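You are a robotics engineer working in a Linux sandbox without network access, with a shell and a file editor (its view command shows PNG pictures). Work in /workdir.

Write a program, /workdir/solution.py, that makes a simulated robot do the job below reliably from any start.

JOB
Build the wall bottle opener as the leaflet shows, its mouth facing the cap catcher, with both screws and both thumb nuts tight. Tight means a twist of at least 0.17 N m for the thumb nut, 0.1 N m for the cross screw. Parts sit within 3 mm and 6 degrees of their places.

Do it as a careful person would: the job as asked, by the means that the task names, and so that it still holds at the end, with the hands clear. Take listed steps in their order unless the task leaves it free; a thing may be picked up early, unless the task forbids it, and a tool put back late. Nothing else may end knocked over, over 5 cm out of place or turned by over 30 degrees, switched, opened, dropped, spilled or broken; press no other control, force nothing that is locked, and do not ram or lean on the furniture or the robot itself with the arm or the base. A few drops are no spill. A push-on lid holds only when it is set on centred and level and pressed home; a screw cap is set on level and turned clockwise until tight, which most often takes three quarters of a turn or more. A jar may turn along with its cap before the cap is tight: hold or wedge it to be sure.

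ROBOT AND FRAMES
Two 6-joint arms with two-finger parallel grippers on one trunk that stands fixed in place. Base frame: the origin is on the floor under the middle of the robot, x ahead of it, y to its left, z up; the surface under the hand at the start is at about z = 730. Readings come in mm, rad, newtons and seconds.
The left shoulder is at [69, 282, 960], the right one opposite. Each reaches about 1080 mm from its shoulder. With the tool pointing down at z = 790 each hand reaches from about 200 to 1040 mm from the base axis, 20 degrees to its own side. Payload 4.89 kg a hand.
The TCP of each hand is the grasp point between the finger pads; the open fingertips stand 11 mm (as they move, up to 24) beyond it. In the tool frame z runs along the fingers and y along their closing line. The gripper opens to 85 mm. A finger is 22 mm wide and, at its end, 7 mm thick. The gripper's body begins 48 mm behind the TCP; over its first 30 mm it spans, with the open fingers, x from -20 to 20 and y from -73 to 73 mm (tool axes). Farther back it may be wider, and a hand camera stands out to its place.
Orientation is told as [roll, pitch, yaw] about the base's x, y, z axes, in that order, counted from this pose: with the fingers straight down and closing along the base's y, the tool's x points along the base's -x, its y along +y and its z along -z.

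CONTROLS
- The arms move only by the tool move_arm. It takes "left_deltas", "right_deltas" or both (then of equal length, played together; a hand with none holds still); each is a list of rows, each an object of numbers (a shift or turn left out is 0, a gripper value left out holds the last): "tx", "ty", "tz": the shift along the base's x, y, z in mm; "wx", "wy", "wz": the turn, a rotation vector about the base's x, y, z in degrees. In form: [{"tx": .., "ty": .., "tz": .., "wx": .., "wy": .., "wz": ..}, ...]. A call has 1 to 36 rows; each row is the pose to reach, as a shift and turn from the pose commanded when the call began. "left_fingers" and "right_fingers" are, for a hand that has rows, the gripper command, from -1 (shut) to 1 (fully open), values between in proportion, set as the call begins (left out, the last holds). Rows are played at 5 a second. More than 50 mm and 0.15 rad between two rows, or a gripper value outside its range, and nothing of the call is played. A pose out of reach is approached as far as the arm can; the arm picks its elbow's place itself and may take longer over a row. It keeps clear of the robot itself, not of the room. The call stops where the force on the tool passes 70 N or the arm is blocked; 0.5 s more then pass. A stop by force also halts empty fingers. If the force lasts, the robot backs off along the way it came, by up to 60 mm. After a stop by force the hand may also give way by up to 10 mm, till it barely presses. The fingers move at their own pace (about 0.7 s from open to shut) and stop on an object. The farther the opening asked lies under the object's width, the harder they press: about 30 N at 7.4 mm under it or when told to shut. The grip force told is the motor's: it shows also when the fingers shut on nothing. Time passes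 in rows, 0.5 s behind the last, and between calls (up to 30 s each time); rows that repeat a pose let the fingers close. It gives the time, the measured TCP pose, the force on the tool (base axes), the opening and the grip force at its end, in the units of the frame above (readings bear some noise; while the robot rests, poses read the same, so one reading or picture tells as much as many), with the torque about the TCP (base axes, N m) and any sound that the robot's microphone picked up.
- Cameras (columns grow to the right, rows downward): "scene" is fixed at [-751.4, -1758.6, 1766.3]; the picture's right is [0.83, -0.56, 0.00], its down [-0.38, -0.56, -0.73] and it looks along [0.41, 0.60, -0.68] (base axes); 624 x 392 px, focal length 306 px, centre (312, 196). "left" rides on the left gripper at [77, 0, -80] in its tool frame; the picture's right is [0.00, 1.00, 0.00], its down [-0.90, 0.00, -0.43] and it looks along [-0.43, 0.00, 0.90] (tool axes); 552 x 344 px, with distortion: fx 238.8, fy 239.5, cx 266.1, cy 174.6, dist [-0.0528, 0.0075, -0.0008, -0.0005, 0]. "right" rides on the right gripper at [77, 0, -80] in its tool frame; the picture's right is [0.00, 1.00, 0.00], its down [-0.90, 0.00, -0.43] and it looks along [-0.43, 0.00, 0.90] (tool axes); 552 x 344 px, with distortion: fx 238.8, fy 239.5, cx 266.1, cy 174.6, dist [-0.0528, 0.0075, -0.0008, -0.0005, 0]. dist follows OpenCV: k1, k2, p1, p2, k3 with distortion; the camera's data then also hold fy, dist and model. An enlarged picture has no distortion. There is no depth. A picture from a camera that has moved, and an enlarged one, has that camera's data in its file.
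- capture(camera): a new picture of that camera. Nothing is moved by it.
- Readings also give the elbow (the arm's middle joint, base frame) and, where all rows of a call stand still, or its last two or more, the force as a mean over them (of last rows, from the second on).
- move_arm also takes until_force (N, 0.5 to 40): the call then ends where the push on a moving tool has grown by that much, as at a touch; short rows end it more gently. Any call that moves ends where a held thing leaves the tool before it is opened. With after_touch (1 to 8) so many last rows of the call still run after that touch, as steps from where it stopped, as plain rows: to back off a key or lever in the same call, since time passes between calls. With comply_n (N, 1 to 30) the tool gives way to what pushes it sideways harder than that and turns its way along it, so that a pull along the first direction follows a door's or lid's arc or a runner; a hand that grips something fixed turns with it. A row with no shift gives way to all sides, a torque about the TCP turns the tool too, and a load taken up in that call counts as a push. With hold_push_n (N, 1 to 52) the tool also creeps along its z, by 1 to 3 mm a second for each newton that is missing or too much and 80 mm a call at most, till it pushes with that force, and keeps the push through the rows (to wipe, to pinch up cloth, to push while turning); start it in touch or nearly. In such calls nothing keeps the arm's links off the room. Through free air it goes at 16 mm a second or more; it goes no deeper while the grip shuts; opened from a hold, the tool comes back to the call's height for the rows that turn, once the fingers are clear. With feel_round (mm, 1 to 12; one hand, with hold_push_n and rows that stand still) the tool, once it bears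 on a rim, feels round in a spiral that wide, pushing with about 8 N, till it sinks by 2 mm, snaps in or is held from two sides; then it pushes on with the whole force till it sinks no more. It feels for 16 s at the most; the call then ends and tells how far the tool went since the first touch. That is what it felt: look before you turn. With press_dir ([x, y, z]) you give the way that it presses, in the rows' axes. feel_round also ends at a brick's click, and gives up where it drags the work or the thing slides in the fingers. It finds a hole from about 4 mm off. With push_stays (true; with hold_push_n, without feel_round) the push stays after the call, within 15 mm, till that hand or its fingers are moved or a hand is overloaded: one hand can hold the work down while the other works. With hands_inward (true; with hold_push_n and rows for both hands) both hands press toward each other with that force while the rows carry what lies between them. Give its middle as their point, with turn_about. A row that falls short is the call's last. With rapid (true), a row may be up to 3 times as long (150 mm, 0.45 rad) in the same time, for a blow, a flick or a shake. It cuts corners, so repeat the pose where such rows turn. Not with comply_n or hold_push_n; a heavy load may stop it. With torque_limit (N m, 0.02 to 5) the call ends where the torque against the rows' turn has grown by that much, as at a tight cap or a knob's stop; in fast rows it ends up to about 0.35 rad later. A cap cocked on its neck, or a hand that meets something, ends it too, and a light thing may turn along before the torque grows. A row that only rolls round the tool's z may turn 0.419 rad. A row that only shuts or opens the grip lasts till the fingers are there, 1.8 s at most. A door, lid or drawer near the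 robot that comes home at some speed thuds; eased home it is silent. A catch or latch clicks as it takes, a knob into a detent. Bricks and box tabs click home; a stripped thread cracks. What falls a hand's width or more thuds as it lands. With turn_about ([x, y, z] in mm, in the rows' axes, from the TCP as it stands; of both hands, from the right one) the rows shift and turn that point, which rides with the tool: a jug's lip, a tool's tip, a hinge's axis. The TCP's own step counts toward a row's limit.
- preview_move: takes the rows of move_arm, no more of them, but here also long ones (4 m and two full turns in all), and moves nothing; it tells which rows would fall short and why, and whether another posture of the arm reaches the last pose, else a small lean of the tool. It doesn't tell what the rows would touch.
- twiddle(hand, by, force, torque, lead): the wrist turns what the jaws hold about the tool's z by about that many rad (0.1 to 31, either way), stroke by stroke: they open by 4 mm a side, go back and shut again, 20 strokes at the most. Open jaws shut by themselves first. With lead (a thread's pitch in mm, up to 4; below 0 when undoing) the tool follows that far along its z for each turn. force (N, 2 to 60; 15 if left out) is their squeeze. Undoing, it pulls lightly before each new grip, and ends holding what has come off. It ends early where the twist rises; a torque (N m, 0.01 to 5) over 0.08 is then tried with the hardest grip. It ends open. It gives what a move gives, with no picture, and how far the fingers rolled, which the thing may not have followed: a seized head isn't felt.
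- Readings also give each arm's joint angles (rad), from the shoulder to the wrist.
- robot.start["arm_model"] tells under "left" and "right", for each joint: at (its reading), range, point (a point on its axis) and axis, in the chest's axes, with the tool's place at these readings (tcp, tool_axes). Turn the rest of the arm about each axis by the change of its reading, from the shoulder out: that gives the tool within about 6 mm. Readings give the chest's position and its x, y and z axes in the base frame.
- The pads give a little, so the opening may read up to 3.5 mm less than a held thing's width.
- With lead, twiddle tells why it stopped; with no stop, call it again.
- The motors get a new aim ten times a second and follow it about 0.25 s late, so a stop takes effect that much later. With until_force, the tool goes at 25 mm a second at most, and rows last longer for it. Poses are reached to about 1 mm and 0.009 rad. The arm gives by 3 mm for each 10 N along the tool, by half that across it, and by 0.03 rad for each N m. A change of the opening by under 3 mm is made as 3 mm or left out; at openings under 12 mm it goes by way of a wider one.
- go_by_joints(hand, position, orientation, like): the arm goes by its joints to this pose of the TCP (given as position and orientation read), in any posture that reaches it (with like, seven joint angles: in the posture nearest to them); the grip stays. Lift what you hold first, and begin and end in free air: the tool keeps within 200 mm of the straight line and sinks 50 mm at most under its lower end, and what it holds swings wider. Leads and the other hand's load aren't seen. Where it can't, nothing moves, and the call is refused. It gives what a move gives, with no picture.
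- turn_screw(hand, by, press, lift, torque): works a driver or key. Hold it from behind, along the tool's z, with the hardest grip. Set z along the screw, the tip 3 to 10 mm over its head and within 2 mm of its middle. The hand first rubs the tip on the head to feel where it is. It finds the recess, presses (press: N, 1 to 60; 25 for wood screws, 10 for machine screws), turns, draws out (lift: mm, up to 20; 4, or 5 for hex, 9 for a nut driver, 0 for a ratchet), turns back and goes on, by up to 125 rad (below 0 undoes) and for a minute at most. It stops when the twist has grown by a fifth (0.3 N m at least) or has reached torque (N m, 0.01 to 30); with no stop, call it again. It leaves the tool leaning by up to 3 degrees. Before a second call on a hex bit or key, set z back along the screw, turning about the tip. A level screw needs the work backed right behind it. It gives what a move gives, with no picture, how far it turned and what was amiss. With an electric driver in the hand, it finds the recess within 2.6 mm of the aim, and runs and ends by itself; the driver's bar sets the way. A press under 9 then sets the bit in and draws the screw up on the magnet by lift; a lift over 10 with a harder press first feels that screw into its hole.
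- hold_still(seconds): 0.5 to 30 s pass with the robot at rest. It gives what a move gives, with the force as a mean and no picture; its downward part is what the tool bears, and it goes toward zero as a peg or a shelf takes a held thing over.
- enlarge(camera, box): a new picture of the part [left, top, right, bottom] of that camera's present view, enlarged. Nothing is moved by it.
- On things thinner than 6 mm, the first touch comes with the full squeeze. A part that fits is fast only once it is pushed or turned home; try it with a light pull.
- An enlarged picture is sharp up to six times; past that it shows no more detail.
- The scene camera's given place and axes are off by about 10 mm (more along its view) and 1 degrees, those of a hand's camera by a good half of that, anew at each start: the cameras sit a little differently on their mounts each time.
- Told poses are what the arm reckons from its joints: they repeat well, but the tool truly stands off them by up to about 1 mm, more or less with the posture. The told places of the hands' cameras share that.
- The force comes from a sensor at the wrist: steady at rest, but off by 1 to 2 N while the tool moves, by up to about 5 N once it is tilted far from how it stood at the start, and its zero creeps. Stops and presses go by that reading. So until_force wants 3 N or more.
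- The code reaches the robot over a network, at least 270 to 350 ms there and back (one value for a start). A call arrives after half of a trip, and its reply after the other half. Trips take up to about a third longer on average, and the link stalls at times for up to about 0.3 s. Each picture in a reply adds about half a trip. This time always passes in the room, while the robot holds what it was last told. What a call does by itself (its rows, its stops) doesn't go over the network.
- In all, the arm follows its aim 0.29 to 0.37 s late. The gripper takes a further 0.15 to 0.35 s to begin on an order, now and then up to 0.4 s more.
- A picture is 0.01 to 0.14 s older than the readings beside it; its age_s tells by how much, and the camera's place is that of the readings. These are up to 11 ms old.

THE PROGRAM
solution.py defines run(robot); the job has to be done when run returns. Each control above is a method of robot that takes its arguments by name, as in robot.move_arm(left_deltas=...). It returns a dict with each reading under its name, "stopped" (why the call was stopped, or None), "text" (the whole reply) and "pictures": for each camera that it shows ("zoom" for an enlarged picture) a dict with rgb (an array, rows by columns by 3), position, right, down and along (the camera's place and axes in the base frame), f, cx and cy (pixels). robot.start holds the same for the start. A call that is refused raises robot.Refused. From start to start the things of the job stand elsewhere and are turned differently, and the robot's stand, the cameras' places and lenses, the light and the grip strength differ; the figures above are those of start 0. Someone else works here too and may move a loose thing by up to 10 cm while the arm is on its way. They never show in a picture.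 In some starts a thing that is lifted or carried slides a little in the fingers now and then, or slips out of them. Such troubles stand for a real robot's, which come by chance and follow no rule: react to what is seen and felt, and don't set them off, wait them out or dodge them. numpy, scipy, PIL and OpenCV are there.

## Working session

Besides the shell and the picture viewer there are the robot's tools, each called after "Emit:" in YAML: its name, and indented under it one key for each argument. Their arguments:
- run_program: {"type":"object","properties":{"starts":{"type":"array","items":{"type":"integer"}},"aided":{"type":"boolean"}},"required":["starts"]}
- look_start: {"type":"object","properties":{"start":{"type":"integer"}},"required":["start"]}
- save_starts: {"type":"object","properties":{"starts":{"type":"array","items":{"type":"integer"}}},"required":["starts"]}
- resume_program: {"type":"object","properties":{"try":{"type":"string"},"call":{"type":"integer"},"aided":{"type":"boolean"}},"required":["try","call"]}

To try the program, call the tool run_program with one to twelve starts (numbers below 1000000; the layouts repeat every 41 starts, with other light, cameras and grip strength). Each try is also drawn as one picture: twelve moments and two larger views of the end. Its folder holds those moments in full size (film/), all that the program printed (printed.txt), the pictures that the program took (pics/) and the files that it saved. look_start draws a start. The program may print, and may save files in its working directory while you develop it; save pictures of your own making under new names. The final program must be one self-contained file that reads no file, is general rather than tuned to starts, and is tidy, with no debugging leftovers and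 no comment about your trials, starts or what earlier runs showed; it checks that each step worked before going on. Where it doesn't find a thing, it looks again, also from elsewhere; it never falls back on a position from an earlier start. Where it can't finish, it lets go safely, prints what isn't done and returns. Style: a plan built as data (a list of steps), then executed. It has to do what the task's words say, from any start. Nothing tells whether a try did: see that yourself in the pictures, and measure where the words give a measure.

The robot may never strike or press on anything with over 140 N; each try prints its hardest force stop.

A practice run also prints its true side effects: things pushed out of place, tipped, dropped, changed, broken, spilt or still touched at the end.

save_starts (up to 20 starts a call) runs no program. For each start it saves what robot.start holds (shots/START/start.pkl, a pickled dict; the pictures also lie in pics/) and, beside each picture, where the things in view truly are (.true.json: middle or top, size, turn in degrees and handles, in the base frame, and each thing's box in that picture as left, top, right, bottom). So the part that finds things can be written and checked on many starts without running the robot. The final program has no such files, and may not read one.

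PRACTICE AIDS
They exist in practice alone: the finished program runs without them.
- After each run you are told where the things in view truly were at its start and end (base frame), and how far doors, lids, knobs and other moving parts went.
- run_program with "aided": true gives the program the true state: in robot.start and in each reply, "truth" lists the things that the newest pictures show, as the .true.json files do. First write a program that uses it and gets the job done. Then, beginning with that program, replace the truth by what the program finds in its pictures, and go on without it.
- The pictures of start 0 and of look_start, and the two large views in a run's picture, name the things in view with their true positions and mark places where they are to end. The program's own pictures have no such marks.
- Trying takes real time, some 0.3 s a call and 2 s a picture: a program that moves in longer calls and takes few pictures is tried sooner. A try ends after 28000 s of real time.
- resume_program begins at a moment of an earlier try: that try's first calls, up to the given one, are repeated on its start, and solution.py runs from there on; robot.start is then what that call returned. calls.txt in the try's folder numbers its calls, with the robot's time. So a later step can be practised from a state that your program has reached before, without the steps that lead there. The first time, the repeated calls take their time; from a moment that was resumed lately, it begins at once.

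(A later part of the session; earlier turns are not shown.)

```bash
cd /workdir && cat src/d_parts.py src/e_plan.py
```

```text
# ---------------------------------------------------------------------------------------------------------------------
# The parts. Each has its origin in the middle of its foot as it stands when fitted.
# ---------------------------------------------------------------------------------------------------------------------

BOARD_TOP, POCKET_FLOOR, GROOVE_FLOOR, NOTCH_FLOOR, SLAT_TOP, STUD_TOP = 20.0, 17.0, 14.0, 64.0, 76.0, 82.0
POCKET_X, SCREW_Y, SIDE_X, SIDE_Y, BOTTOM_X, STUDS_X = -75.0, 31.0, 92.0, 52.0, 130.0, (66.0, 118.0)
FLANGE, HOOD_Y = 4.0, 20.3
HOOD = [(-23, 4), (-16.5, 22), (-5.5, 28.5), (8, 32), (22, 30), (22, 4)]


def both(half):
    return -half, half


def board_shape():
    shape = Shape()
    shape.solid(both(150), both(65), (0, BOARD_TOP), foot=False)
    shape.rim((POCKET_X - 26.6, POCKET_X + 26.6), both(40.6), BOARD_TOP)
    for s in (-1, 1):
        shape.line((39.6, 57.4 * s, BOARD_TOP), (144.4, 57.4 * s, BOARD_TOP))
        shape.line((39.6, 46.6 * s, BOARD_TOP), (124, 46.6 * s, BOARD_TOP))
        shape.line((39.6, 46.6 * s, BOARD_TOP), (39.6, 57.4 * s, BOARD_TOP))
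        shape.line((BOTTOM_X + 5.4 * s, -46, BOARD_TOP), (BOTTOM_X + 5.4 * s, 46, BOARD_TOP))
        shape.ring(vec(POCKET_X, SCREW_Y * s, POCKET_FLOOR), 2.5, 12)
    for radius in (4.5, 8):
        shape.ring(vec(-131, 0, BOARD_TOP), radius)
    return shape


def opener_shape():
    shape = Shape()
    shape.solid(both(26), both(40), (0, FLANGE))
    shape.boxes += [block((-16, 21.5), both(HOOD_Y - 0.3), (3, 21)), block((-5, 21.5), both(HOOD_Y - 0.3), (3, 28))]
    faces = [unit(vec(a[1] - b[1], 0, b[0] - a[0])) for a, b in zip(HOOD, HOOD[1:])]
    for s in (-1, 1):
        shape.ring(vec(0, SCREW_Y * s, FLANGE), 3.4, 14)
        for a, b, face in zip(HOOD, HOOD[1:], faces):
            shape.line((a[0], HOOD_Y * s, a[1]), (b[0], HOOD_Y * s, b[1]), Y * s, face, inset=0.5)
        shape.line((-23, HOOD_Y * s, FLANGE), (22, HOOD_Y * s, FLANGE), Y * s, Y * s)
        shape.line((22, 17 * s, FLANGE), (22, 17 * s, 21.5), X, X)
    shape.line((22, -HOOD_Y, 30), (22, HOOD_Y, 30), X, Z)
    shape.line((22, -17, 21.5), (22, 17, 21.5), X, X)
    return shape


def side_shape():
    shape = Shape(bevel=0.6)
    shape.boxes.append(block(both(4.8), both(51.8), (0.2, 49.8)))
    outline = [(-52, 0), (-52, 56), (-43.5, 56), (-43.5, 50), (-8.5, 50), (-8.5, 56), (8.5, 56), (8.5, 50), (43.5, 50),
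               (43.5, 56), (52, 56), (52, 0), (-52, 0)]
    faces = [unit(vec(0, a[1] - b[1], b[0] - a[0])) for a, b in zip(outline, outline[1:])]
    for a, b, face, next_face in zip(outline, outline[1:], faces, faces[1:] + faces[:1]):
        shape.line((-5, *b), (5, *b), face, next_face, spacing=1.5)
        for s in (-1, 1):
            shape.line((5 * s, *a), (5 * s, *b), X * s, face)
    return shape


def plain_shape(x, y, z, hole=None):
    shape = Shape(bevel=0.6)
    shape.solid(both(x / 2), both(y / 2), (0, z))
    if hole:
        shape.ring(Z * z, hole / 2)
        shape.ring(Z * 0, hole / 2, face=-Z)
    return shape


def leaflet_shape():
    shape = Shape()
    shape.line((0, -210, 0), (0, 210, 0), spacing=4)
    for y in both(210):
        shape.line((0, y, 0), apply(LEAFLET_LEAN, (0, y, 120)), spacing=4)
    return shape


LEAFLET_LEAN = pose(R=turn(Y * 20))
SCREW_SHAPE = Round([(0, 0), (2.1, 0), (2.8, 1.4), (2.8, 10.7), (5.45, 10.7), (5.45, 13.7), (3.8, 15.2), (0, 15.2)],
                    spacing=0.5)
NUT_SHAPE = Round([(0, 0), (6.5, 0), (6.5, 5), (12.3, 5), (12.3, 14.5), (11.5, 15), (0, 15)],
                  [(3.3, 15, (0, 1)), (3.3, 0, (0, -1))])
DRIVER_SHAPE = Round([(0, 0), (0.8, 0), (2.8, 2.6), (2.9, 98), (8, 98), (12.4, 103), (12.5, 123), (15.6, 140), (16.3, 190),
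                      (14.5, 198), (10, 202), (4, 204), (0, 204)],
                     [(2.9, 15, (1, 0)), (12.5, 123, (1, 0)), (16.3, 187, (1, 0))], spacing=1.5)


@dataclass(eq=False)
class Grip:
    """The tool's pose in a thing's frame, the width that it pinches, and whether the thing can be fitted in this grip."""
    tool: np.ndarray
    width: float
    cost: float
    final: bool


def pinches(point, closing, approach, width, leans=(0,), spots=((0, 8),), cost=0.0, final=True):
    """Grips on a point, leaned about the closing line. A spot is where the point lies on the pads: how far toward
    their leading edge, and how far behind their tip."""
    grips = []
    for lean, (across, depth), flip in itertools.product(leans, spots, (1, -1)):
        z = turn(closing * lean) @ approach
        R = np.column_stack([np.cross(flip * closing, z), flip * closing, z])
        spot = vec(-across * flip * (np.sign(lean) or 1), 0, fingertip(width) - depth)
        grips.append(Grip(pose(vec(*point) - R @ spot, R), width, cost + abs(across) / 20, final))
    return grips


def all_round(size, closing, approach, cost):
    """Grips across a board of this size from every side, none so deep that the board would meet the palm."""
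    grips = []
    for angle in np.arange(0, 360, 22.5):
        way = turn(closing * angle) @ approach
        point = Z * size[2] / 2 - way * max(np.abs(way) @ size / 2 - 25, 0)
        grips += pinches(point, closing, way, closing @ size, spots=[(0, 8)], cost=cost, final=False)
    return grips


def by_the_edges(size, closing, face, offsets, cost):
    """Grips across a board that lies on either face, on the lower corners of the pads."""
    return [grip for way in (face, -face) for offset in offsets
            for grip in pinches(Z * size[2] / 2 + Y * offset + way * (face @ size / 2 - 3.5), closing, -way, closing @ size,
                                LEANS, [(6, 3.5)], cost + abs(offset) / 50, final=False)]


def half_turns(middle, *axes):
    return [np.eye(4)] + [pose(middle) @ pose(R=turn(180 * axis)) @ pose(-middle) for axis in axes]


def disc(radius, z):
    """Boxes that together make up a disc."""
    return [(flat(0, 0, 0, yaw), block(both(radius), both(0.42 * radius), z)) for yaw in (0, 45, 90, 135)]


def skin(box, spacing):
    """Points all over a box."""
    axes = [np.linspace(a, b, int(np.ceil((b - a) / spacing)) + 1) for a, b in box.T]
    points = np.array(list(itertools.product(*axes)))
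    return points[np.any((points == box[0]) | (points == box[1]), axis=1)]


def upright(*boxes):
    return [(np.eye(4), box) for box in boxes]


@dataclass
class Coat:
    """Patches of surface in one material: their middles, and their normals scaled by their areas."""
    material: str
    points: np.ndarray
    areas: np.ndarray


def box_coat(material, bulk, spacing):
    points, areas = [], []
    for (T, box), axis, end in itertools.product(bulk, range(3), (0, 1)):
        counts = np.where(np.arange(3) == axis, 1, np.maximum(np.round((box[1] - box[0]) / spacing), 2)).astype(int)
        size = np.where(np.arange(3) == axis, 1, (box[1] - box[0]) / counts)
        patches = box[0] + (np.array(list(np.ndindex(*counts))) + 0.5) * size
        patches[:, axis] = box[end, axis]
        points.append(apply(T, patches))
        areas.append(np.tile(T[:3, axis] * (2 * end - 1) * size.prod(), (len(patches), 1)))
    points, areas = np.concatenate(points), np.concatenate(areas)
    outside = np.ones(len(points), bool)
    for T, box in bulk:
        probes = apply(inv(T), points + 0.1 * unit(areas))
        outside &= np.any((probes < box[0]) | (probes > box[1]), axis=1)
    return Coat(material, points[outside], areas[outside])


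def round_coat(material, shape, spacing, *heights):
    points, areas = [], []
    for a, b, (out, up) in zip(shape.outline, shape.outline[1:], shape.normals):
        rings = int(np.ceil(np.linalg.norm(b - a) / spacing))
        for radius, z in a + np.outer((np.arange(rings) + 0.5) / rings, b - a):
            count = max(4, int(2 * np.pi * radius / spacing))
            for spoke in map(along, np.arange(count) * 360 / count):
                if not heights or any(low <= z <= high for low, high in heights):
                    points.append(radius * spoke + z * Z)
                    areas.append((out * spoke + up * Z) * 2 * np.pi * radius / count * np.linalg.norm(b - a) / rings)
    return Coat(material, np.array(points), np.array(areas))


@dataclass(eq=False)
class Kind:
    """Bulk is a list of (pose, box). Coats are what it shows of which material; one material's name stands for all of
    its bulk. Twins are the poses in which it is the same. Rests are the tilts, as rotation vectors, in which it can lie,
    and topples are tilts from which it drops into the first rest."""
    name: str
    shape: object
    bulk: list
    coats: object = ()
    grips: list = field(default_factory=list)
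    twins: list = field(default_factory=lambda: [np.eye(4)])
    rests: list = field(default_factory=lambda: [Z * 0])
    topples: list = field(default_factory=list)

    def __post_init__(self):
        self.corners = np.concatenate([apply(T, corners_of(box)) for T, box in self.bulk])
        self.middle = (self.corners.min(0) + self.corners.max(0)) / 2
        self.radius = np.linalg.norm(self.corners - self.middle, axis=1).max()
        self.turned = isinstance(self.shape, Round)
        self.unfit = np.array([0 if grip.final else np.inf for grip in self.grips])
        self.skin = np.concatenate([apply(T, skin(box, 9)) for T, box in self.bulk])
        if isinstance(self.coats, str):
            self.coats = [box_coat(self.coats, self.bulk, self.radius / 6)]

    def spins(self, tilt):
        """Whether it looks the same from every side when it lies at this tilt."""
        return self.turned and abs(turn(tilt)[2, 2]) > 0.99

    def lowest(self, R):
        """How far above its origin its lowest point is, with these axes."""
        if self.turned:
            return (self.shape.outline @ vec(-np.hypot(*R[2, :2]), R[2, 2])).min()
        return (self.corners @ R[2]).min()

    def lying(self, R, x, y, floor=TABLE):
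        """Its pose with these axes, its middle over a point and its lowest point on the floor."""
        return pose((*(vec(x, y) - R[:2] @ self.middle), floor - self.lowest(R)), R)


SPINS = [flat(0, 0, 0, yaw) for yaw in range(0, 360, 15)]
LEANS = (0, -15, 15, -30, 30, -45, 45)
SCREW_SHANK, SCREW_HEAD, SCREW_LENGTH, SCREW_TILT = 10.7, 12.2, 15.2, 74.5
RACK_FLOOR, RACK_PITCH = 8.0, 48.0
SIDE_SIZE, BOTTOM_SIZE, SLAT_SIZE = vec(10, 104, 56), vec(10, 93, 49), vec(34, 122, 12)

BOARD = Kind("backboard", board_shape(), upright(
    block(both(150), both(65), (0, BOARD_TOP)), *[block((x - 3, x + 3), both(3), (0, STUD_TOP)) for x in STUDS_X]),
    [box_coat("oak", upright(block(both(150), both(65), (0, BOARD_TOP))), 18)])
OPENER = Kind("opener", opener_shape(),
              upright(block(both(26), both(40), (0, FLANGE)), block((-23, 22), both(HOOD_Y), (0, 22)),
                      block((-11, 22), both(HOOD_Y), (0, 32))), "red",
              pinches((4, 0, 20), Y, -Z, 2 * HOOD_Y, LEANS, [(0, 9)])
              + pinches((0, 0, 3), X, -Z, 52, LEANS[1:], [(8.5, 1)], cost=2, final=False)
              + pinches((0, 0, 2), X, -Z, 52, range(90, 271, 15), [(0, 8)], cost=2, final=False)
              + pinches((6, 0, 20), Y, -Z, 2 * HOOD_Y, (-60, -75, 60, 75), [(0, 6)], cost=1, final=False),
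              rests=[Y * 0, X * 127, X * -127, Y * 180, Y * 98], topples=[X * 60, X * -60])
SIDE = Kind("side panel", side_shape(),
            upright(block(both(5), both(52), (0, 50)),
                    *[block(both(5), y, (0, 56)) for y in ((-52, -43.5), both(8.5), (43.5, 52))]), "maple",
            pinches((0, 0, 35), X, -Z, 10, LEANS[:3], [(0, 12)]) + pinches((0, 0, 41), X, -Z, 10, LEANS, [(0, 11)], cost=0.4)
            + all_round(SIDE_SIZE, X, -Z, 1) + by_the_edges(SIDE_SIZE, Z, X, [0], 0)
            + by_the_edges(vec(10, 104, 50), Z, X, [-26, 26], 0.5),
            half_turns(Z * 28, Z), [Y * 0, Y * 90, X * 90])
BOTTOM = Kind("bottom panel", plain_shape(*BOTTOM_SIZE), upright(block(both(5), both(46.5), (0, 49))), "maple",
              [grip for y in (-28, 28) for grip in pinches((0, y, 35), X, -Z, 10, LEANS, [(0, 11)])]
              + all_round(BOTTOM_SIZE, X, -Z, 1) + by_the_edges(BOTTOM_SIZE, Z, X, [0, -25, 25], 0),
              half_turns(Z * 24.5, X, Y, Z), [Y * 0, Y * 90, X * 90])
SLAT = Kind("slat", plain_shape(*SLAT_SIZE, hole=7), upright(block(both(17), both(61), (0, 12))), "redwood",
            [grip for y in (0, -30, 30) for grip in pinches((0, y, 9), X, -Z, 34, spots=[(0, 3.5)], cost=abs(y) / 30)]
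            + by_the_edges(SLAT_SIZE, X, Z, [0, -25, 25, -48, 48], 0.5) + all_round(SLAT_SIZE, Z, X, 1),
            half_turns(Z * 6, X, Y, Z), [Y * 0, Y * 90, X * 90])
SCREW = Kind("screw", SCREW_SHAPE, disc(3, (0, 11)) + disc(5.45, (SCREW_SHANK, SCREW_LENGTH)), [round_coat("steel", SCREW_SHAPE, 2)],
             pinches((0, 0, SCREW_HEAD), Y, -Z, 10.9, (14,), [(-7.2, 2.8)])
             + pinches((0, 0, SCREW_HEAD), Y, -Z, 10.9, (SCREW_TILT,), [(0, 4.3)], final=False)
             + pinches((0, 0, SCREW_HEAD), Y, -Z, 10.9, (30, 45, 60), [(-7.5, 3)], final=False)
             + pinches((0, 0, SCREW_HEAD), Y, -Z, 10.9, (90, 105, 118), [(7.5, 3)], final=False)
             + pinches((0, 0, SCREW_HEAD + 0.6), Y, -Z, 10.9, (135, 150), [(9, 1.2)], cost=1, final=False)
             + pinches((0, 0, 2.8), Y, -Z, 5.6, (120, 135, 150, 180), [(6, 3)], cost=1, final=False)
             + pinches((0, 0, 7.8), turn(Y * -SCREW_TILT) @ X, turn(Y * -SCREW_TILT) @ -Z, 15.7, LEANS, [(7.5, 2)], 2, False),
             SPINS, [Y * SCREW_TILT, Y * 180])
NUT = Kind("thumb nut", NUT_SHAPE, disc(6.5, (0, 5)) + disc(12.5, (5, 15)), [round_coat("brass", NUT_SHAPE, 4)],
           pinches((0, 0, 10), Y, -Z, 25, spots=[(0, 5)])
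           + pinches((0, 0, 10), Y, -Z, 25, range(15, 181, 15), [(0, 4), (-7, 3), (7, 3)], cost=0.3, final=False)
           + pinches((0, 0, 7), Y, -Z, 25, range(105, 151, 15), [(-3, 2.5), (-7, 2.5)], cost=0.6, final=False)
           + [grip for skew in (-22, -11, 11, 22) for lean in (60, 75, 90, 105) for way in [turn(Y * lean) @ -Z]
              for grip in pinches((0, 0, 10), turn(way * skew) @ Y, way, 26, spots=[(0, 4), (-7, 3), (7, 3)],
                                  cost=2 + abs(skew) / 11, final=False)],
           SPINS, [Y * 0, Y * 90, Y * 180, Y * 41])
DRIVER_COLLAR = pinches((0, 0, 113), Y, -Z, 25, (90, 75, 105), [(0, 6)])
DRIVER_BUTT = pinches((0, 0, 180), Y, -Z, 32, spots=[(0, 19)])
DRIVER = Kind("screwdriver", DRIVER_SHAPE, disc(3, (0, 98)) + disc(12.5, (98, 130)) + disc(16.3, (130, 204)),
              [round_coat("green", DRIVER_SHAPE, 8, (98, 123), (187, 204)), round_coat("black", DRIVER_SHAPE, 10, (123, 187)),
               round_coat("steel", DRIVER_SHAPE, 8, (0, 98))],
              DRIVER_COLLAR + pinches((0, 0, 113), Y, -Z, 25, (60, 120), [(0, 6)], final=False)
              + pinches((0, 0, 160), Y, -Z, 32, range(45, 136, 15), [(0, 8)], final=False), SPINS, [Y * 87.3])
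RACK_BULK = upright(block(both(65.5), both(35), (0, RACK_FLOOR)),
                    *[block((a * s, b * s), both(35), (0, 26)) for a, b in ((5.5, 42.5), (53.5, 65.5)) for s in (-1, 1)])
RACK = Kind("panel rack", plain_shape(131, 70, 26), RACK_BULK,
            [box_coat("maple", upright(*[block((x - 5, x + 5), both(50), (38, 59)) for x in (-RACK_PITCH, 0, RACK_PITCH)]), 12)])
SCREW_BLOCK = Kind("screw block", plain_shape(90, 40, 22), upright(block(both(45), both(20), (0, 22))), "walnut")
NUT_BOARD = Kind("nut board", plain_shape(110, 50, 18),
                 upright(block(both(55), both(25), (0, 18)), block(both(30), both(3), (0, 26))), "walnut")
LEAFLET = Kind("leaflet", leaflet_shape(),
               [(LEAFLET_LEAN, block((0, 6), both(212), (0, 295))), (pose(X * 196) @ inv(LEAFLET_LEAN), block((-6, 0), both(212), (0, 280)))],
               [box_coat("paper", [(LEAFLET_LEAN, block((0, 0.1), y, z)) for y, z in
                                   ((both(210), (0, 10)), ((-210, -200), (10, 80)), ((200, 210), (10, 80)))], 12),
                box_coat("table", upright(block((-16, -4), both(225), (0, 0.1))), 16)])


# ---------------------------------------------------------------------------------------------------------------------
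# Room for the arm, and the choice of grips
# ---------------------------------------------------------------------------------------------------------------------

MAP_CORNER, MAP_SIZE = vec(300, -800), (1000, 1600)


@dataclass(eq=False)
class Thing:
    """Its place, in the board's frame, is set once it is fitted, and its home is where the robot first took it from. Of a
    lost thing the pose is only where it last was."""
    kind: Kind
    pose: np.ndarray
    place: np.ndarray = None
    home: np.ndarray = None
    lost: bool = False
    tight: bool = False

    @property
    def middle(self):
        return apply(self.pose, self.kind.middle)

    @property
    def boxes(self):
        return [(self.pose @ T, box) for T, box in self.kind.bulk]


FINGER = np.r_[skin(block(both(11), (0, 7), (-7, 0)), 5), skin(block(both(11), (0, 14), (-38, -7)), 6)]
KNUCKLE = np.r_[skin(block(both(14), (0, 26), (-52, -39)), 13), skin(block(both(20), (0, 30), (-72, -58)), 14)]
BODY = np.concatenate(
    [skin(box, 18) for box in (block(both(20), both(68), (-98, -66)), block((-57, -30), both(18), (-125, -83)),
                               block((60, 99), both(14), (-118, -83)))]
    + [[39 * along(a) + z * Z for a in range(0, 360, 24) for z in range(-205, -99, 21)]])
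BALL = 48 * unit(np.array([p for p in itertools.product((-1, 0, 1), (-1, 0, 1), (-1, 0)) if any(p)], float))


def carried(poses, points):
    return points @ np.swapaxes(poses[:, :3, :3], 1, 2) + poses[:, None, :3, 3]


class Relief:
    """The height of everything on the table, mm by mm."""

    def __init__(self, things):
        self.heights = np.full(MAP_SIZE, TABLE, np.float32)
        self.widened = {0: self.heights}
        for thing in things:
            for T, box in thing.boxes:
                self.add(T, box)

    def add(self, T, box):
        corners = apply(T, corners_of(box))[:, :2] - MAP_CORNER
        low, high = (np.clip(c, 0, MAP_SIZE).astype(int) for c in (corners.min(0), corners.max(0) + 2))
        x, y = np.mgrid[low[0]:high[0], low[1]:high[1]]
        feet = apply(inv(T), np.stack([x + MAP_CORNER[0], y + MAP_CORNER[1], 0 * x], -1))
        up = np.where(np.abs(T[2, :3]) < 1e-9, 1e-9, T[2, :3])
        a, b = (box[0] - feet) / up, (box[1] - feet) / up
        bottom, top = np.minimum(a, b).max(-1), np.maximum(a, b).min(-1)
        self.heights[x, y] = np.maximum(self.heights[x, y], np.where(top >= bottom, top, 0))

    def at(self, points, margin=0):
        """The greatest height within a margin of each point."""
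        if margin not in self.widened:
            self.widened[margin] = cv2.dilate(
                self.heights, cv2.getStructuringElement(cv2.MORPH_ELLIPSE, (2 * margin + 1,) * 2))
        cells = np.clip(np.round(points[..., :2] - MAP_CORNER), 0, np.subtract(MAP_SIZE, 1)).astype(int)
        return self.widened[margin][cells[..., 0], cells[..., 1]]

    def above(self, points, margin):
        return (points[..., 2] - self.at(points, margin)).min(-1)

    def room(self, hand, poses, width, opening, margin=1):
        """How far the hand could sink from each pose while its fingers are anywhere from a width to an opening."""
        def pair(points, span):
            points = points + vec(0, span / 2, fingertip(width))
            return np.r_[points, points * vec(1, -1, 1)]
        fingers = np.concatenate([pair(FINGER, span) for span in np.linspace(width, opening, 2 + int(opening - width) // 16)])
        if len(poses) == 0:
            return np.zeros(0)
        middle, ahead, link = hand.wrist(poses)
        elbow_side = hand.sign * np.cross(Z, ahead)
        joints = np.stack([middle, middle - 50 * link] + [middle - 105 * link + s * elbow_side for s in (0, 45, 90, 135)], 1)
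        return np.min([self.above(carried(poses, fingers), margin),
                       self.above(carried(poses, np.r_[pair(KNUCKLE, opening), BODY]), 8) - 4,
                       self.above((joints[:, :, None] + BALL).reshape(len(poses), -1, 3), 20) - 15], axis=0)

    def shows(self, point, eye):
        path = point + np.outer(np.arange(4, 200, 2), unit(eye - point))
        return self.above(path, 0) > 0


def way_in(tool):
    """The way that the fingers come down on a thing: as steeply as they can without moving along their closing line."""
    closing = tool[..., :3, 1]
    return unit(closing * closing[..., 2:] - Z)


def failures(poses, shunned):
    """How many of the shunned tool poses are much the same as each of these."""
    return sum(np.abs((poses - tool)[..., :3, :] * (40, 40, 40, 1)).max((-1, -2)) < 8 for tool in shunned)


def holds(relief, hand, T, kind, grips, hardness=1.0, leeway=0.0, shunned=()):
    """For each grip, the best tool pose for a thing at this pose, and its cost; that is infinite if none will do.
    Shunned tool poses have failed before."""
    poses = T @ np.array(kind.twins)[:, None] @ np.array([grip.tool for grip in grips])
    widths, skew = np.array([grip.width for grip in grips]), np.abs(poses[..., 2, 1])
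    usable = (skew < (0.3 if kind.turned else 0.8)) & (poses[..., 2, 2] < -0.4)
    usable[usable] = hand.reaches(poses[usable], -leeway) & hand.reaches(shifted(poses[usable], Z * 70), -leeway)
    costs = np.full(usable.shape, np.inf)
    for width in set(widths[usable.any(0)]):
        chosen = usable & (widths == width)
        chosen[chosen] = relief.room(hand, poses[chosen], width, width + 6) > 0.3 - leeway
        for back in (12, 30):
            askew = chosen & (skew > 0.3)
            chosen[askew] = relief.room(hand, shifted(poses[askew], -back * way_in(poses[askew])), width, width + 6) > 0
        tools = poses[chosen]
        costs[chosen] = (hardness * (np.degrees(np.arccos(np.clip(-tools[:, 2, 2], -1, 1))) / 45) ** 2 + 10 * skew[chosen]
                         + 0.8 * (relief.room(hand, tools, width, width + 9, margin=3) < 0)
                         + 0.5 * ~hand.reaches(tools, 25) + 0.4 * (hand.roll(tools) / 170) ** 2)
    costs += 2 * failures(poses, shunned)
    best = costs.argmin(0), np.arange(len(grips))
    return costs[best] + [grip.cost / 2 for grip in grips], poses[best]


def hold_costs(relief, hands, T, kind, **options):
    costs, poses = zip(*[holds(relief, hand, T, kind, kind.grips, **options) for hand in hands])
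    return np.array(costs), np.array(poses)


@dataclass
class Leg:
    """One carry: by this hand in this grip, from a tool pose to a stop on the table or, with no stop, to its goal."""
    hand: Hand
    grip: Grip
    tool: np.ndarray
    stop: np.ndarray


def next_leg(relief, hands, thing, finish, stops, shunned=()):
    """The first carry of the cheapest way to get a thing into a grip for its job, or None. Finish is what the job costs
    with each hand in each grip. Stops are pairs of the pose in which it is let go and the pose in which it then lies."""
    kind, stop_cost = thing.kind, 2.5
    first, tools = hold_costs(relief, hands, thing.pose, kind, shunned=shunned)
    options = [(first + finish, None)]
    if np.isfinite(first.min()) and (first + finish).min() > first.min() + finish.min() + stop_cost:
        arrive = np.array([hold_costs(relief, hands, T, kind)[0] for T, _ in stops])
        leave = np.array([costs if T is then else hold_costs(relief, hands, then, kind)[0]
                          for costs, (T, then) in zip(arrive, stops)])
        onward, between = (leave + finish).min((1, 2)), (leave[:, None] + arrive[None]).min((2, 3))
        for _ in range(2):
            onward = np.minimum(onward, (between + onward + stop_cost).min(1))
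        options += [(first + costs + stop_cost + rest, T) for (T, _), costs, rest in zip(stops, arrive, onward)]
    costs, stop = min(options, key=lambda option: option[0].min())
    h, g = np.unravel_index(costs.argmin(), costs.shape)
    return Leg(hands[h], kind.grips[g], tools[h, g], stop) if np.isfinite(costs.min()) else None


def rake(relief, others, hand, thing, anchor, distance):
    """A way to draw a point of a thing toward a hand with shut fingers: its cost, the tool's pose behind the thing and
    its shift. Others is the relief without the thing."""
    floor = others.at(thing.middle)
    outward, options = heading_of(anchor - hand.base), [(np.inf, None, None)]
    for aside, lean, yaw in itertools.product((0, -30, 30, -60, 60, -90, 90), (0, 12, 24, 36, 45), (0, 90, -90)):
        way, R = -along(outward + aside), tool_axes(outward + aside + yaw, lean, outward)
        lowest = ((corners_of(block(both(11), both(7), (0, fingertip(0))))) @ R[2]).min()
        start = pose(np.r_[(anchor - fingertip(0) * R[:, 2])[:2], floor + 1.5 - lowest], R)
        behind = shifted(start[None], -np.outer(np.arange(6, thing.kind.radius + 40, 3), way))
        clear = relief.room(hand, behind, 0, 0, margin=3) > 0.5
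        start = behind[clear.argmax()]
        path = shifted(start[None], np.outer(np.arange(0, distance + 12, 4), way))
        if (clear.any() and anchor[0] + way[0] * distance > 480 and hand.reaches(path).all() and hand.reaches(shifted(start, Z * 70))
                and others.room(hand, path, 0, 0).min() > 0.5):
            options.append(((lean / 30) ** 2 + (aside / 45) ** 2 + (yaw == 0) / 3, start, way * (distance + 5)))
    return min(options, key=lambda option: option[0])
```

```bash
cd /workdir && cat src/c_view.py src/f_find.py
```

```text
# ---------------------------------------------------------------------------------------------------------------------
# Pictures, and fitting known shapes to them
# ---------------------------------------------------------------------------------------------------------------------


def block(x, y, z):
    """A box as its low and its high corner, from its three ranges."""
    return np.array([sorted(x), sorted(y), sorted(z)], float).T


def corners_of(box):
    return np.array(list(itertools.product(*box.T)))


def hidden(points, eye, boxes):
    """Which points lie behind or in one of the boxes, seen from the eye."""
    out = np.zeros(len(points), bool)
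    ray = points - eye
    ray = np.where(np.abs(ray) < 1e-9, 1e-9, ray)
    for low, high in boxes:
        a, b = (low - eye) / ray, (high - eye) / ray
        enter, leave = np.minimum(a, b).max(1), np.maximum(a, b).min(1)
        out |= (enter < leave) & (enter < 1) & (leave > 0)
    return out


def sample(image, uv, border=cv2.BORDER_CONSTANT):
    return cv2.remap(image, uv.astype(np.float32), None, cv2.INTER_LINEAR, borderMode=border)


def finger_boxes(opening, margin=0.0):
    """The fingers and their links, in the tool frame."""
    tip, m = fingertip(opening), margin
    boxes = [block((-20 - m, 20 + m), (-45 - m, 45 + m), (-80, -48 + m))]
    for s in (-1, 1):
        inner = opening / 2 - m
        boxes += [block((-11 - m, 11 + m), (s * inner, s * (opening / 2 + 7.5 + m)), (tip - 38, tip + m)),
                  block((-8 - m, 8 + m), (s * inner, s * (opening / 2 + 14 + m)), (tip - 38, tip - 6 + m)),
                  block((-14 - m, 14 + m), (s * inner, s * (opening / 2 + 27 + m)), (-70, tip - 39 + m)),
                  block((-20 - m, 20 + m), (s * 0.3 * inner, s * (62 + 0.12 * opening + m)), (-80, tip - 56 + m))]
    return boxes


# Colours are logarithms: red over green, green over blue and brightness, counted from the table's colour. Each material
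# has a mean, a spread and the correlations between the three.
MATERIALS = {
    "table": ((0, 0, -0.04), (0.014, 0.017, 0.12), (0.5, -0.3, -0.3)),
    "paper": ((-0.01, -0.03, 0.2), (0.017, 0.018, 0.08), (0.5, -0.1, -0.1)),
    "black": ((0.01, -0.03, -0.83), (0.016, 0.018, 0.14), (0.3, 0, 0)),
    "green": ((-0.38, 0.29, -0.43), (0.045, 0.052, 0.15), (-0.8, 0.5, -0.5)),
    "oak": ((0.23, 0.27, -0.24), (0.03, 0.051, 0.13), (0.5, -0.6, -0.2)),
    "maple": ((0.12, 0.19, -0.11), (0.044, 0.056, 0.29), (0.9, -0.8, -0.8)),
    "walnut": ((0.12, 0.11, -0.63), (0.024, 0.033, 0.23), (0.7, -0.2, -0.1)),
    "redwood": ((0.46, 0.04, -0.73), (0.054, 0.031, 0.14), (0.7, -0.3, -0.3)),
    "red": ((0.9, 0.02, -0.67), (0.144, 0.05, 0.29), (0.8, -0.8, -0.8)),
    "brass": ((0.2, 0.88, -0.52), (0.042, 0.097, 0.27), (0.7, -0.8, -0.6)),
}


def likelihood(colours, material):
    mean, spread, (ab, al, bl) = MATERIALS[material]
    whiten = np.linalg.cholesky(np.linalg.inv(np.outer(spread, spread) * [[1, ab, al], [ab, 1, bl], [al, bl, 1]])).T
    z = cv2.transform(colours, np.column_stack([whiten, -whiten @ mean]))
    return np.float32(np.linalg.det(whiten)) * cv2.pow(1 + cv2.transform(z * z, np.full((1, 3), 0.25)), -3.5)


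class View:
    """An undistorted picture from a hand's camera, with the camera's place and what stands in front of it."""

    def __init__(self, picture, hand):
        self.hand, self.rgb = hand, picture["rgb"].astype(np.float32)
        self.f, self.middle = picture["f"], vec(picture["cx"], picture["cy"])
        axes = Rotation.from_matrix(np.column_stack([picture["right"], picture["down"], picture["along"]])).as_matrix()
        self.reading = pose(hand.pose[:3, 3] + hand.offset, axes @ CAMERA_MOUNT[:3, :3].T)
        self.finger_boxes, self.screens = finger_boxes(hand.opening, 1.0), []
        self.tone = cv2.GaussianBlur(self.rgb + 25, (0, 0), 0.8)
        self.mount()

    def mount(self):
        """Places the camera by what is known of its hand."""
        self.tool = shifted(self.reading, -self.hand.offset)
        self.frame = self.tool @ CAMERA_MOUNT @ self.hand.lens_error

    @cached_property
    def colours(self):
        logs = np.log(cv2.GaussianBlur(self.rgb, (0, 0), 0.7) + 8)
        return cv2.transform(logs, np.array([[1, -1, 0], [0, 1, -1], [1 / 3] * 3]))

    @cached_property
    def likelihoods(self):
        return sum(likelihood(self.colours - self.hand.table_colour, material) for material in MATERIALS)

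    def share(self, material, covered):
        """How likely each pixel is to show a material. Steel has no colour of its own: where known things cover the table
        it is what is grey, and elsewhere what is grey, stands out from its surroundings and glitters."""
        colours = self.colours - self.hand.table_colour
        if material != "steel":
            return likelihood(colours, material) / self.likelihoods
        size, tint = colours.shape[1::-1], np.hypot(colours[..., 0] + 0.015, colours[..., 1] + 0.035)
        scale = self.scale(self.at_height(vec(*size) / 2, TABLE))
        grey = np.exp(-(tint / 0.13) ** 4)
        levels = np.clip(np.where(grey[..., None] > 0.5, colours, (0, 0, -0.2)) * 80 + 128, 0, 255).astype(np.uint8)
        small = cv2.resize(levels, None, None, 0.5 / scale, 0.5 / scale, cv2.INTER_AREA)
        surroundings = (cv2.resize(cv2.medianBlur(small, 13), size).astype(np.float32) - 128) / 80
        contrast = np.minimum(np.linalg.norm((colours - surroundings) * np.float32([10, 10, 3]), axis=-1), 1.5) * grey
        dy, dx = np.array(np.gradient(colours[..., 2])) * scale * cv2.erode(grey, np.ones((3, 3)))
        xx, xy, yy = (cv2.GaussianBlur(product, (0, 0), 3 * scale) for product in (dx * dx, dx * dy, dy * dy))
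        glitter = np.clip((xx + yy - np.hypot(xx - yy, 2 * xy)) / 0.05 ** 2, 0, 1)
        if scale > 3:
            light = cv2.GaussianBlur(colours[..., 2], (0, 0), 0.6)
            grain = cv2.GaussianBlur((light - cv2.GaussianBlur(light, (0, 0), 0.45 * scale)) ** 2, (0, 0), 0.45 * scale)
            contrast = grey * grain ** 2 / (grain ** 2 + max(0.02 ** 2, 6 * np.median(grain)) ** 2)
        on_things = np.exp(-(tint / np.maximum(0.55 * cv2.GaussianBlur(tint, (0, 0), 8 * scale), 0.05)) ** 4)
        return np.minimum(cv2.GaussianBlur(np.maximum(contrast * glitter, covered * on_things), (0, 0), 0.6 * scale), 1)

    def outline(self, screens, margin=0.0):
        """The pixels that show boxes, each given with its pose."""
        mask = np.zeros(self.rgb.shape[:2], np.uint8)
        for T, box in screens:
            corners = apply(T, corners_of(box + [[-margin], [margin]]))
            if self.scale(corners).max() > 0:
                cv2.fillConvexPoly(mask, cv2.convexHull(np.clip(self.project(corners), -9999, 9999).round().astype(np.int32)), 1)
        return mask > 0

    @property
    def eye(self):
        return self.frame[:3, 3]

    def project(self, points):
        p = apply(inv(self.frame), points)
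        return self.f * p[..., :2] / np.maximum(p[..., 2:], 1) + self.middle - 0.5

    def rays(self, pixels):
        xy = (np.asarray(pixels, float) + 0.5 - self.middle) / self.f
        return np.concatenate([xy, np.ones_like(xy[..., :1])], -1) @ self.frame[:3, :3].T

    def at_height(self, pixels, z):
        ray = self.rays(pixels)
        return self.eye + ray * (z - self.eye[2]) / ray[..., 2:]

    def scale(self, point):
        """Pixels for each mm at a point."""
        return self.f / apply(inv(self.frame), point)[..., 2]

    def sees(self, points, border=3):
        uv = self.project(points)
        seen = np.all((uv > border) & (uv < vec(*self.rgb.shape[1::-1]) - 1 - border), axis=1)
        for T, boxes in [(self.tool, self.finger_boxes)] + self.screens:
            seen &= ~hidden(apply(inv(T), points), apply(inv(T), self.eye), boxes)
        return seen

    def steps(self, uv, normal, reach):
        """How strongly the colour changes along each normal, for offsets within the reach."""
        offsets = np.arange(-np.ceil(reach) - 1, np.ceil(reach) + 1.1, 0.5)
        line = uv[:, None] + normal[:, None] * offsets[None, :, None]
        tangent = normal[:, None, ::-1] * vec(1, -1)
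        tones = sum(sample(self.tone, line + k * tangent, cv2.BORDER_REPLICATE) for k in (-1.5, 0, 1.5)) / 3
        change = (tones[:, 2:] - tones[:, :-2]) / ndimage.uniform_filter1d(tones, 25, axis=1, mode="nearest")[:, 1:-1]
        grey = change.mean(2, keepdims=True)
        return offsets[1:-1], np.sqrt(grey[..., 0] ** 2 + 6 * ((change - grey) ** 2).mean(2))


class Shape:
    """The edges of a rigid thing, in its own frame, and the boxes that hide them."""

    def __init__(self, bevel=0.0):
        self.bevel = bevel
        self.rows = np.zeros((0, 4, 3))
        self.boxes = []

    def line(self, a, b, face_a=Z, face_b=Z, spacing=2.5, inset=1.0):
        a, b = vec(*a), vec(*b)
        length = np.linalg.norm(b - a)
        at = np.linspace(inset, length - inset, max(2, int(length / spacing)))
        self.rows = np.r_[self.rows, [[a + s * unit(b - a), unit(b - a), face_a, face_b] for s in at]]

    def ring(self, centre, radius, count=20, face=Z):
        spokes = [along(a) for a in np.arange(count) * 360 / count]
        self.rows = np.r_[self.rows, [[centre + radius * s, np.cross(Z, s), face, face] for s in spokes]]

    def rim(self, x, y, z):
        corners = [(x[0], y[0], z), (x[1], y[0], z), (x[1], y[1], z), (x[0], y[1], z)]
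        for a, b in zip(corners, corners[1:] + corners[:1]):
            self.line(a, b)

    def solid(self, x, y, z, foot=True):
        """The twelve edges of a box, or the eight above its foot."""
        box = block(x, y, z)
        self.boxes.append(box + [[0.2], [-0.2]])
        for axis, i, j in itertools.product(range(3), (0, 1), (0, 1)):
            u, v = (axis + 1) % 3, (axis + 2) % 3
            a, b = box.copy()
            a[u] = b[u] = box[i, u]
            a[v] = b[v] = box[j, v]
            if foot or b[2] > box[0, 2]:
                self.line(a, b, np.eye(3)[u] * (2 * i - 1), np.eye(3)[v] * (2 * j - 1))

    def edges(self, eye):
        """The points and directions of the edges that show from an eye."""
        points, tangents, face_a, face_b = self.rows.transpose(1, 0, 2)
        a, b = dot(unit(eye - points), face_a), dot(unit(eye - points), face_b)
        shows = (np.maximum(a, b) > 0.05) & ~hidden(points, eye, self.boxes)
        share = np.where(np.minimum(a, b) > 0, 0.5, (a > b) == (a + b > 0))[:, None]
        cut = self.bevel * (dot(face_a, face_b) < 0.5)[:, None] * (share * face_a + (1 - share) * face_b)
        return (points - cut)[shows], tangents[shows]


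class Round:
    """The edges of a turned thing, from its outline: (radius, height) from the foot up. Rings are further circles, as
    (radius, height, the way their face looks)."""

    def __init__(self, outline, rings=(), spacing=1.0):
        self.outline, self.spacing = np.array(outline, float), spacing
        slope = unit(np.diff(self.outline, axis=0))
        self.normals = slope[:, ::-1] * vec(1, -1)
        circles = [(*self.outline[i + 1], self.normals[i], self.normals[i + 1])
                   for i in range(len(slope) - 1) if slope[i] @ slope[i + 1] < 0.85]
        circles += [(r, z, vec(*face), vec(*face)) for r, z, face in rings]
        self.rows = np.array([[r * s + z * Z, np.cross(Z, s), a[0] * s + a[1] * Z, b[0] * s + b[1] * Z]
                              for r, z, a, b in circles
                              for s in map(along, np.linspace(0, 360, max(10, int(6 * r / spacing)), endpoint=False))])

    def edges(self, eye):
        points, tangents, face_a, face_b = self.rows.transpose(1, 0, 2)
        sight = unit(eye - points)
        shows = np.maximum(dot(sight, face_a), dot(sight, face_b)) > 0.05
        points, tangents = [points[shows]], [tangents[shows]]
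        for a, b, (out, up) in zip(self.outline, self.outline[1:], self.normals):
            length = np.linalg.norm(b - a)
            cosine = (a[0] * out - (eye[2] - a[1]) * up) / max(out * np.hypot(*eye[:2]), 1e-9)
            if abs(cosine) < 1 and length > 1.5 * self.spacing:
                for sign in (-1, 1):
                    spoke = along(heading_of(eye) + sign * np.degrees(np.arccos(cosine)))
                    ends = np.array([r * spoke + z * Z for r, z in (a, b)])
                    count = int(length / self.spacing * 1.5)
                    points.append(ends[0] + np.outer((np.arange(count) + 0.5) / count, ends[1] - ends[0]))
                    tangents.append(np.tile(unit(ends[1] - ends[0]), (count, 1)))
        points, tangents = np.concatenate(points), np.concatenate(tangents)
        path = points[:, None] + unit(eye - points)[:, None] * (self.spacing * np.arange(1, 25))[:, None]
        radius = np.interp(path[..., 2], *self.outline.T[::-1], left=0, right=0)
        shows = ~np.any(np.hypot(path[..., 0], path[..., 1]) < radius - 0.3, axis=1)
        return points[shows], tangents[shows]


def nudge(T, delta):
    return T @ pose(delta[:3], turn(delta[3:]))


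def match_edges(view, shape, T, reach):
    """Finds the picture's edge across each edge point of the shape, within so many mm."""
    points, tangents = shape.edges(apply(inv(T), view.eye))
    seen = view.sees(apply(T, points))
    points, tangents = points[seen], tangents[seen]
    if len(points) == 0:
        return points, np.zeros((0, 2)), np.zeros(0), np.zeros(0)
    uv = view.project(apply(T, points))
    normal = unit(view.project(apply(T, points + 0.2 * tangents)) - uv)[:, ::-1] * vec(1, -1)
    reach = max(reach * view.scale(apply(T, points.mean(0))), 2.0)
    offsets, step = view.steps(uv, normal, reach)
    peaks = (step[:, 1:-1] >= step[:, :-2]) & (step[:, 1:-1] > step[:, 2:])
    worth = np.sqrt(step[:, 1:-1]) * peaks * np.exp(-(offsets[1:-1] / reach) ** 2)
    best, row = worth.argmax(1) + 1, np.arange(len(uv))
    before, peak, after = step[row, best - 1], step[row, best], step[row, best + 1]
    offset = offsets[best] + 0.25 * (after - before) / np.maximum(2 * peak - before - after, 1e-6)
    weight = np.clip((peak - 0.012) / 0.05, 0, 1) * peaks[row, best - 1]
    return points, normal, (uv * normal).sum(1) + offset * (weight > 0), weight


@dataclass
class Fit:
    pose: np.ndarray
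    support: float
    count: int


FLAT, LEVEL, FREE = (50, 50, 0, 0, 0, 50), (50, 50, 50, 0, 0, 50), (50,) * 6


def fit(views, shape, start, slack=FLAT, reaches=(5, 3, 2, 1, 0.7), about=None, lens_slack=(0,) * 6):
    """Moves a shape till its edges lie on the pictures' edges. Slack is the likely error of the start along and about
    the axes of a frame, the shape's own if none is given; with lens_slack the camera's place on its hand is found too."""
    about = start if about is None else about
    inner = inv(about) @ start
    sigma = vec(*slack, *lens_slack)
    free = np.flatnonzero(sigma)
    frames = [view.frame for view in views]
    delta = np.zeros(12)

    def placed(d):
        return nudge(about, d[:6]) @ inner

    def misses(d, matches):
        out, T = [], placed(d)
        for view, frame, (points, normal, target, _) in zip(views, frames, matches):
            view.frame = nudge(frame, d[6:]) if any(lens_slack) else frame
            out.append((view.project(apply(T, points)) * normal).sum(1) - target)
        return np.concatenate(out)

    for reach in reaches:
        matches = [match_edges(view, shape, placed(delta), reach) for view in views]
        weight = np.concatenate([m[3] for m in matches])
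        if len(weight) < 8:
            return Fit(start, 0.0, 0)
        pixel = np.concatenate([np.full(len(m[3]), view.scale(start[:3, 3])) for view, m in zip(views, matches)])
        slope = np.column_stack([misses(delta + 0.01 * np.eye(12)[i], matches) for i in free])
        miss = misses(delta, matches)
        slope = (slope - miss[:, None]) / 0.01
        change = np.zeros(len(free))
        for width in (1.0, 0.6, 0.4, 0.3, 0.3):
            trust = weight / (1 + ((miss + slope @ change) / np.maximum(width * reach * pixel, 0.5)) ** 2) ** 2
            trust /= np.maximum(pixel / 3, 1) ** 2
            normal_matrix = slope.T @ (slope * trust[:, None]) + np.diag(sigma[free] ** -2.0)
            change = -np.linalg.solve(normal_matrix, slope.T @ (trust * miss) + delta[free] / sigma[free] ** 2)
        delta[free] += change
        miss = misses(delta, matches)
    agrees = np.abs(miss) < np.maximum(0.5 * reaches[-1] * pixel, 0.9)
    return Fit(placed(delta), float(np.mean(agrees * np.minimum(2 * weight, 1))), len(miss))


# ---------------------------------------------------------------------------------------------------------------------
# Finding things by their colours and outlines
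# ---------------------------------------------------------------------------------------------------------------------

ALIKE = {"maple": {"oak"}, "oak": {"maple"}, "steel": {"black"}}
DICE = np.random.default_rng(0)


@dataclass
class Guess:
    """A pose, the net area in the right colour that it covers, what share of its outline that is, which of the kind's rests
    it is, if any, and the pictures that show it."""
    pose: np.ndarray
    area: float
    fill: float
    rest: int
    views: list


class Search:
    """What some pictures say for and against a kind of thing, apart from the things that are known to be there."""

    def __init__(self, kind, views, known):
        self.kind, self.views, self.known = kind, views, known
        materials = {coat.material for coat in kind.coats}
        materials = materials.union(*[ALIKE.get(material, ()) for material in materials])
        alike = [thing for thing in known if thing.kind is not RACK and materials & {coat.material for coat in thing.kind.coats}
                 or thing.kind is LEAFLET or thing.kind is RACK and "walnut" in materials]
        self.maps = {}
        for view in views:
            blind = view.outline([box for thing in alike for box in thing.boxes], 5 if kind is SCREW else 2)
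            blind |= view.outline([(view.tool, box) for box in view.finger_boxes], 1)
            seen = (~blind).astype(np.float32)
            boxes = [box for thing in known for box in thing.boxes]
            doubt, covered = np.where(view.outline(boxes), np.float32(-0.25), np.float32(-1)), view.outline(boxes, -2)
            self.maps[view] = [np.dstack([np.maximum(2 * view.share(coat.material, covered) - 1, doubt) * seen, seen])
                               for coat in kind.coats]

    def patches(self, relief, low, high):
        """Parts of a stretch of the table that show the kind's colour, each as points on what lies there."""
        step = np.clip(self.kind.radius / 8, 1.5, 5)
        x, y = np.mgrid[low[0]:high[0]:step, low[1]:high[1]:step]
        floor = np.dstack([x, y, relief.at(np.dstack([x, y]))])
        height = np.median(apply(self.kind.lying(turn(self.kind.rests[0]), 0, 0, 0), self.kind.coats[0].points)[:, 2])
        total = sum((sample(self.maps[view][0], view.project(floor + Z * height)) for view in self.views), 0 * floor[..., :2])
        shows = (total[..., 0] > -0.2 * total[..., 1]) & (total[..., 1] > 0.5)
        labels, _ = ndimage.label(ndimage.binary_opening(shows, np.ones((2, 2))))
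        sizes = np.bincount(labels.ravel())[1:]
        least = 0.02 * np.linalg.norm(self.kind.coats[0].areas, axis=1).sum() / step ** 2
        return [floor[labels == i + 1] for i in np.argsort(-sizes)[:12] if sizes[i] > least]

    def likeness(self, poses, views):
        """For each pose, the area of the right colour less that of a wrong one, and the area that is seen."""
        total = np.zeros((len(poses), 2))
        for i, coat in enumerate(self.kind.coats):
            points, areas = carried(poses, coat.points), coat.areas @ np.swapaxes(poses[:, :3, :3], 1, 2)
            for view in views:
                facing = np.maximum(dot(unit(view.eye - points), areas), 0)
                total += (facing[..., None] * sample(self.maps[view][i], view.project(points))).sum(1)
        return total.T / len(views)

    def cover(self, T, views):
        """The same for one pose, as that area and its share of what is seen. A loose part is gone over pixel by pixel."""
        if not self.kind.grips:
            area, seen = self.likeness(T[None], views)[:, 0]
            return area, area / max(seen, 1)
        total, foot = np.zeros(2), np.r_[apply(T, self.kind.middle)[:2], TABLE]
        for view in views:
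            inside = view.outline([(T @ frame, box) for frame, box in self.kind.bulk])
            total += np.max([layer[inside] for layer in self.maps[view]], axis=0).sum(0) / view.scale(foot) ** 2
        return total[0] / len(views), total[0] / max(total[1], 1)

    def climb(self, poses, views, spread):
        """Moves each pose by ever smaller random steps to where it covers the most of its colour."""
        for shrink in 0.75 ** np.arange(10):
            steps = DICE.normal(size=(len(poses), 16, 6)) * spread * shrink * (DICE.random((len(poses), 16, 6)) < 0.6)
            steps[:, 0] = 0
            trials = np.repeat(poses[:, None], 16, 1)
            middles = trials[..., :3, :3] @ self.kind.middle + trials[..., :3, 3]
            trials[..., :3, :3] = turn(steps[..., 3:].reshape(-1, 3)).reshape(-1, 16, 3, 3) @ trials[..., :3, :3]
            trials[..., :3, 3] = middles + steps[..., :3] - trials[..., :3, :3] @ self.kind.middle
            scores = self.likeness(trials.reshape(-1, 4, 4), views)[0].reshape(-1, 16)
            poses = trials[np.arange(len(poses)), scores.argmax(1)]
        return poses

    def seeds(self, patch, rest, views):
        """The best few of many poses in one rest that are strewn over a patch, each turned another way."""
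        kind = self.kind
        yaws = [0] if kind.spins(rest) else (-3, 0, 3) if kind is LEAFLET else range(0, 360, 15)
        poses = np.array([kind.lying(turn(Z * yaw) @ turn(rest), 0, 0, 0) for yaw in yaws])[np.arange(480) % len(yaws)]
        poses[:, :2, 3] = -poses[:, :2, :3] @ kind.coats[0].points.mean(0)
        poses[:, :3, 3] += patch[DICE.integers(len(patch), size=len(poses))]
        poses, chosen = poses[np.argsort(-self.likeness(poses, views)[0])], []
        while len(poses) and len(chosen) < 3:
            chosen.append(poses[0])
            for twin in kind.twins[:1] if kind.turned else kind.twins:
                poses = poses[dot(poses[:, :3, :3], (chosen[-1] @ twin)[:3, :3]).sum(1) < 2.5]
        return chosen

    def guesses(self, relief, low, high, loose):
        """For each patch in a stretch of the table, the poses that would explain it; the best come first. A loose thing
        may also lean on others."""
        found, radius = [], self.kind.radius
        spread = vec(radius / 5, radius / 5, 0, 0, 0, 2 if self.kind is LEAFLET else 10)
        for patch in self.patches(relief, low, high):
            probes, centre = patch[None, ::len(patch) // 50 + 1] + Z * 5, patch.mean(0)
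            shown = {view: sample(self.maps[view][0], view.project(probes))[0, :, 1].mean() for view in self.views}
            views = sorted((view for view in shown if shown[view] > 0.1), key=lambda v: -shown[v] ** 2 * v.scale(centre))[:4]
            if views:
                rests, poses = zip(*[(i, T) for i, rest in enumerate(self.kind.rests) for T in self.seeds(patch, rest, views)])
                guesses = [Guess(T, *self.cover(T, views), rest, views) for rest, T in zip(rests, self.climb(np.array(poses), views, spread))]
                if loose:
                    poses = np.array([guess.pose for guess in sorted(guesses, key=lambda guess: -guess.area)[:6]])
                    poses = self.climb(poses, views, spread + vec(0, 0, radius / 8, 12, 12, 0))
                    guesses += [Guess(T, *self.cover(T, views), None, views) for T in poses]
                found.append(sorted(guesses, key=lambda guess: -guess.area))
        return sorted(found, key=lambda guesses: -guesses[0].area)
```

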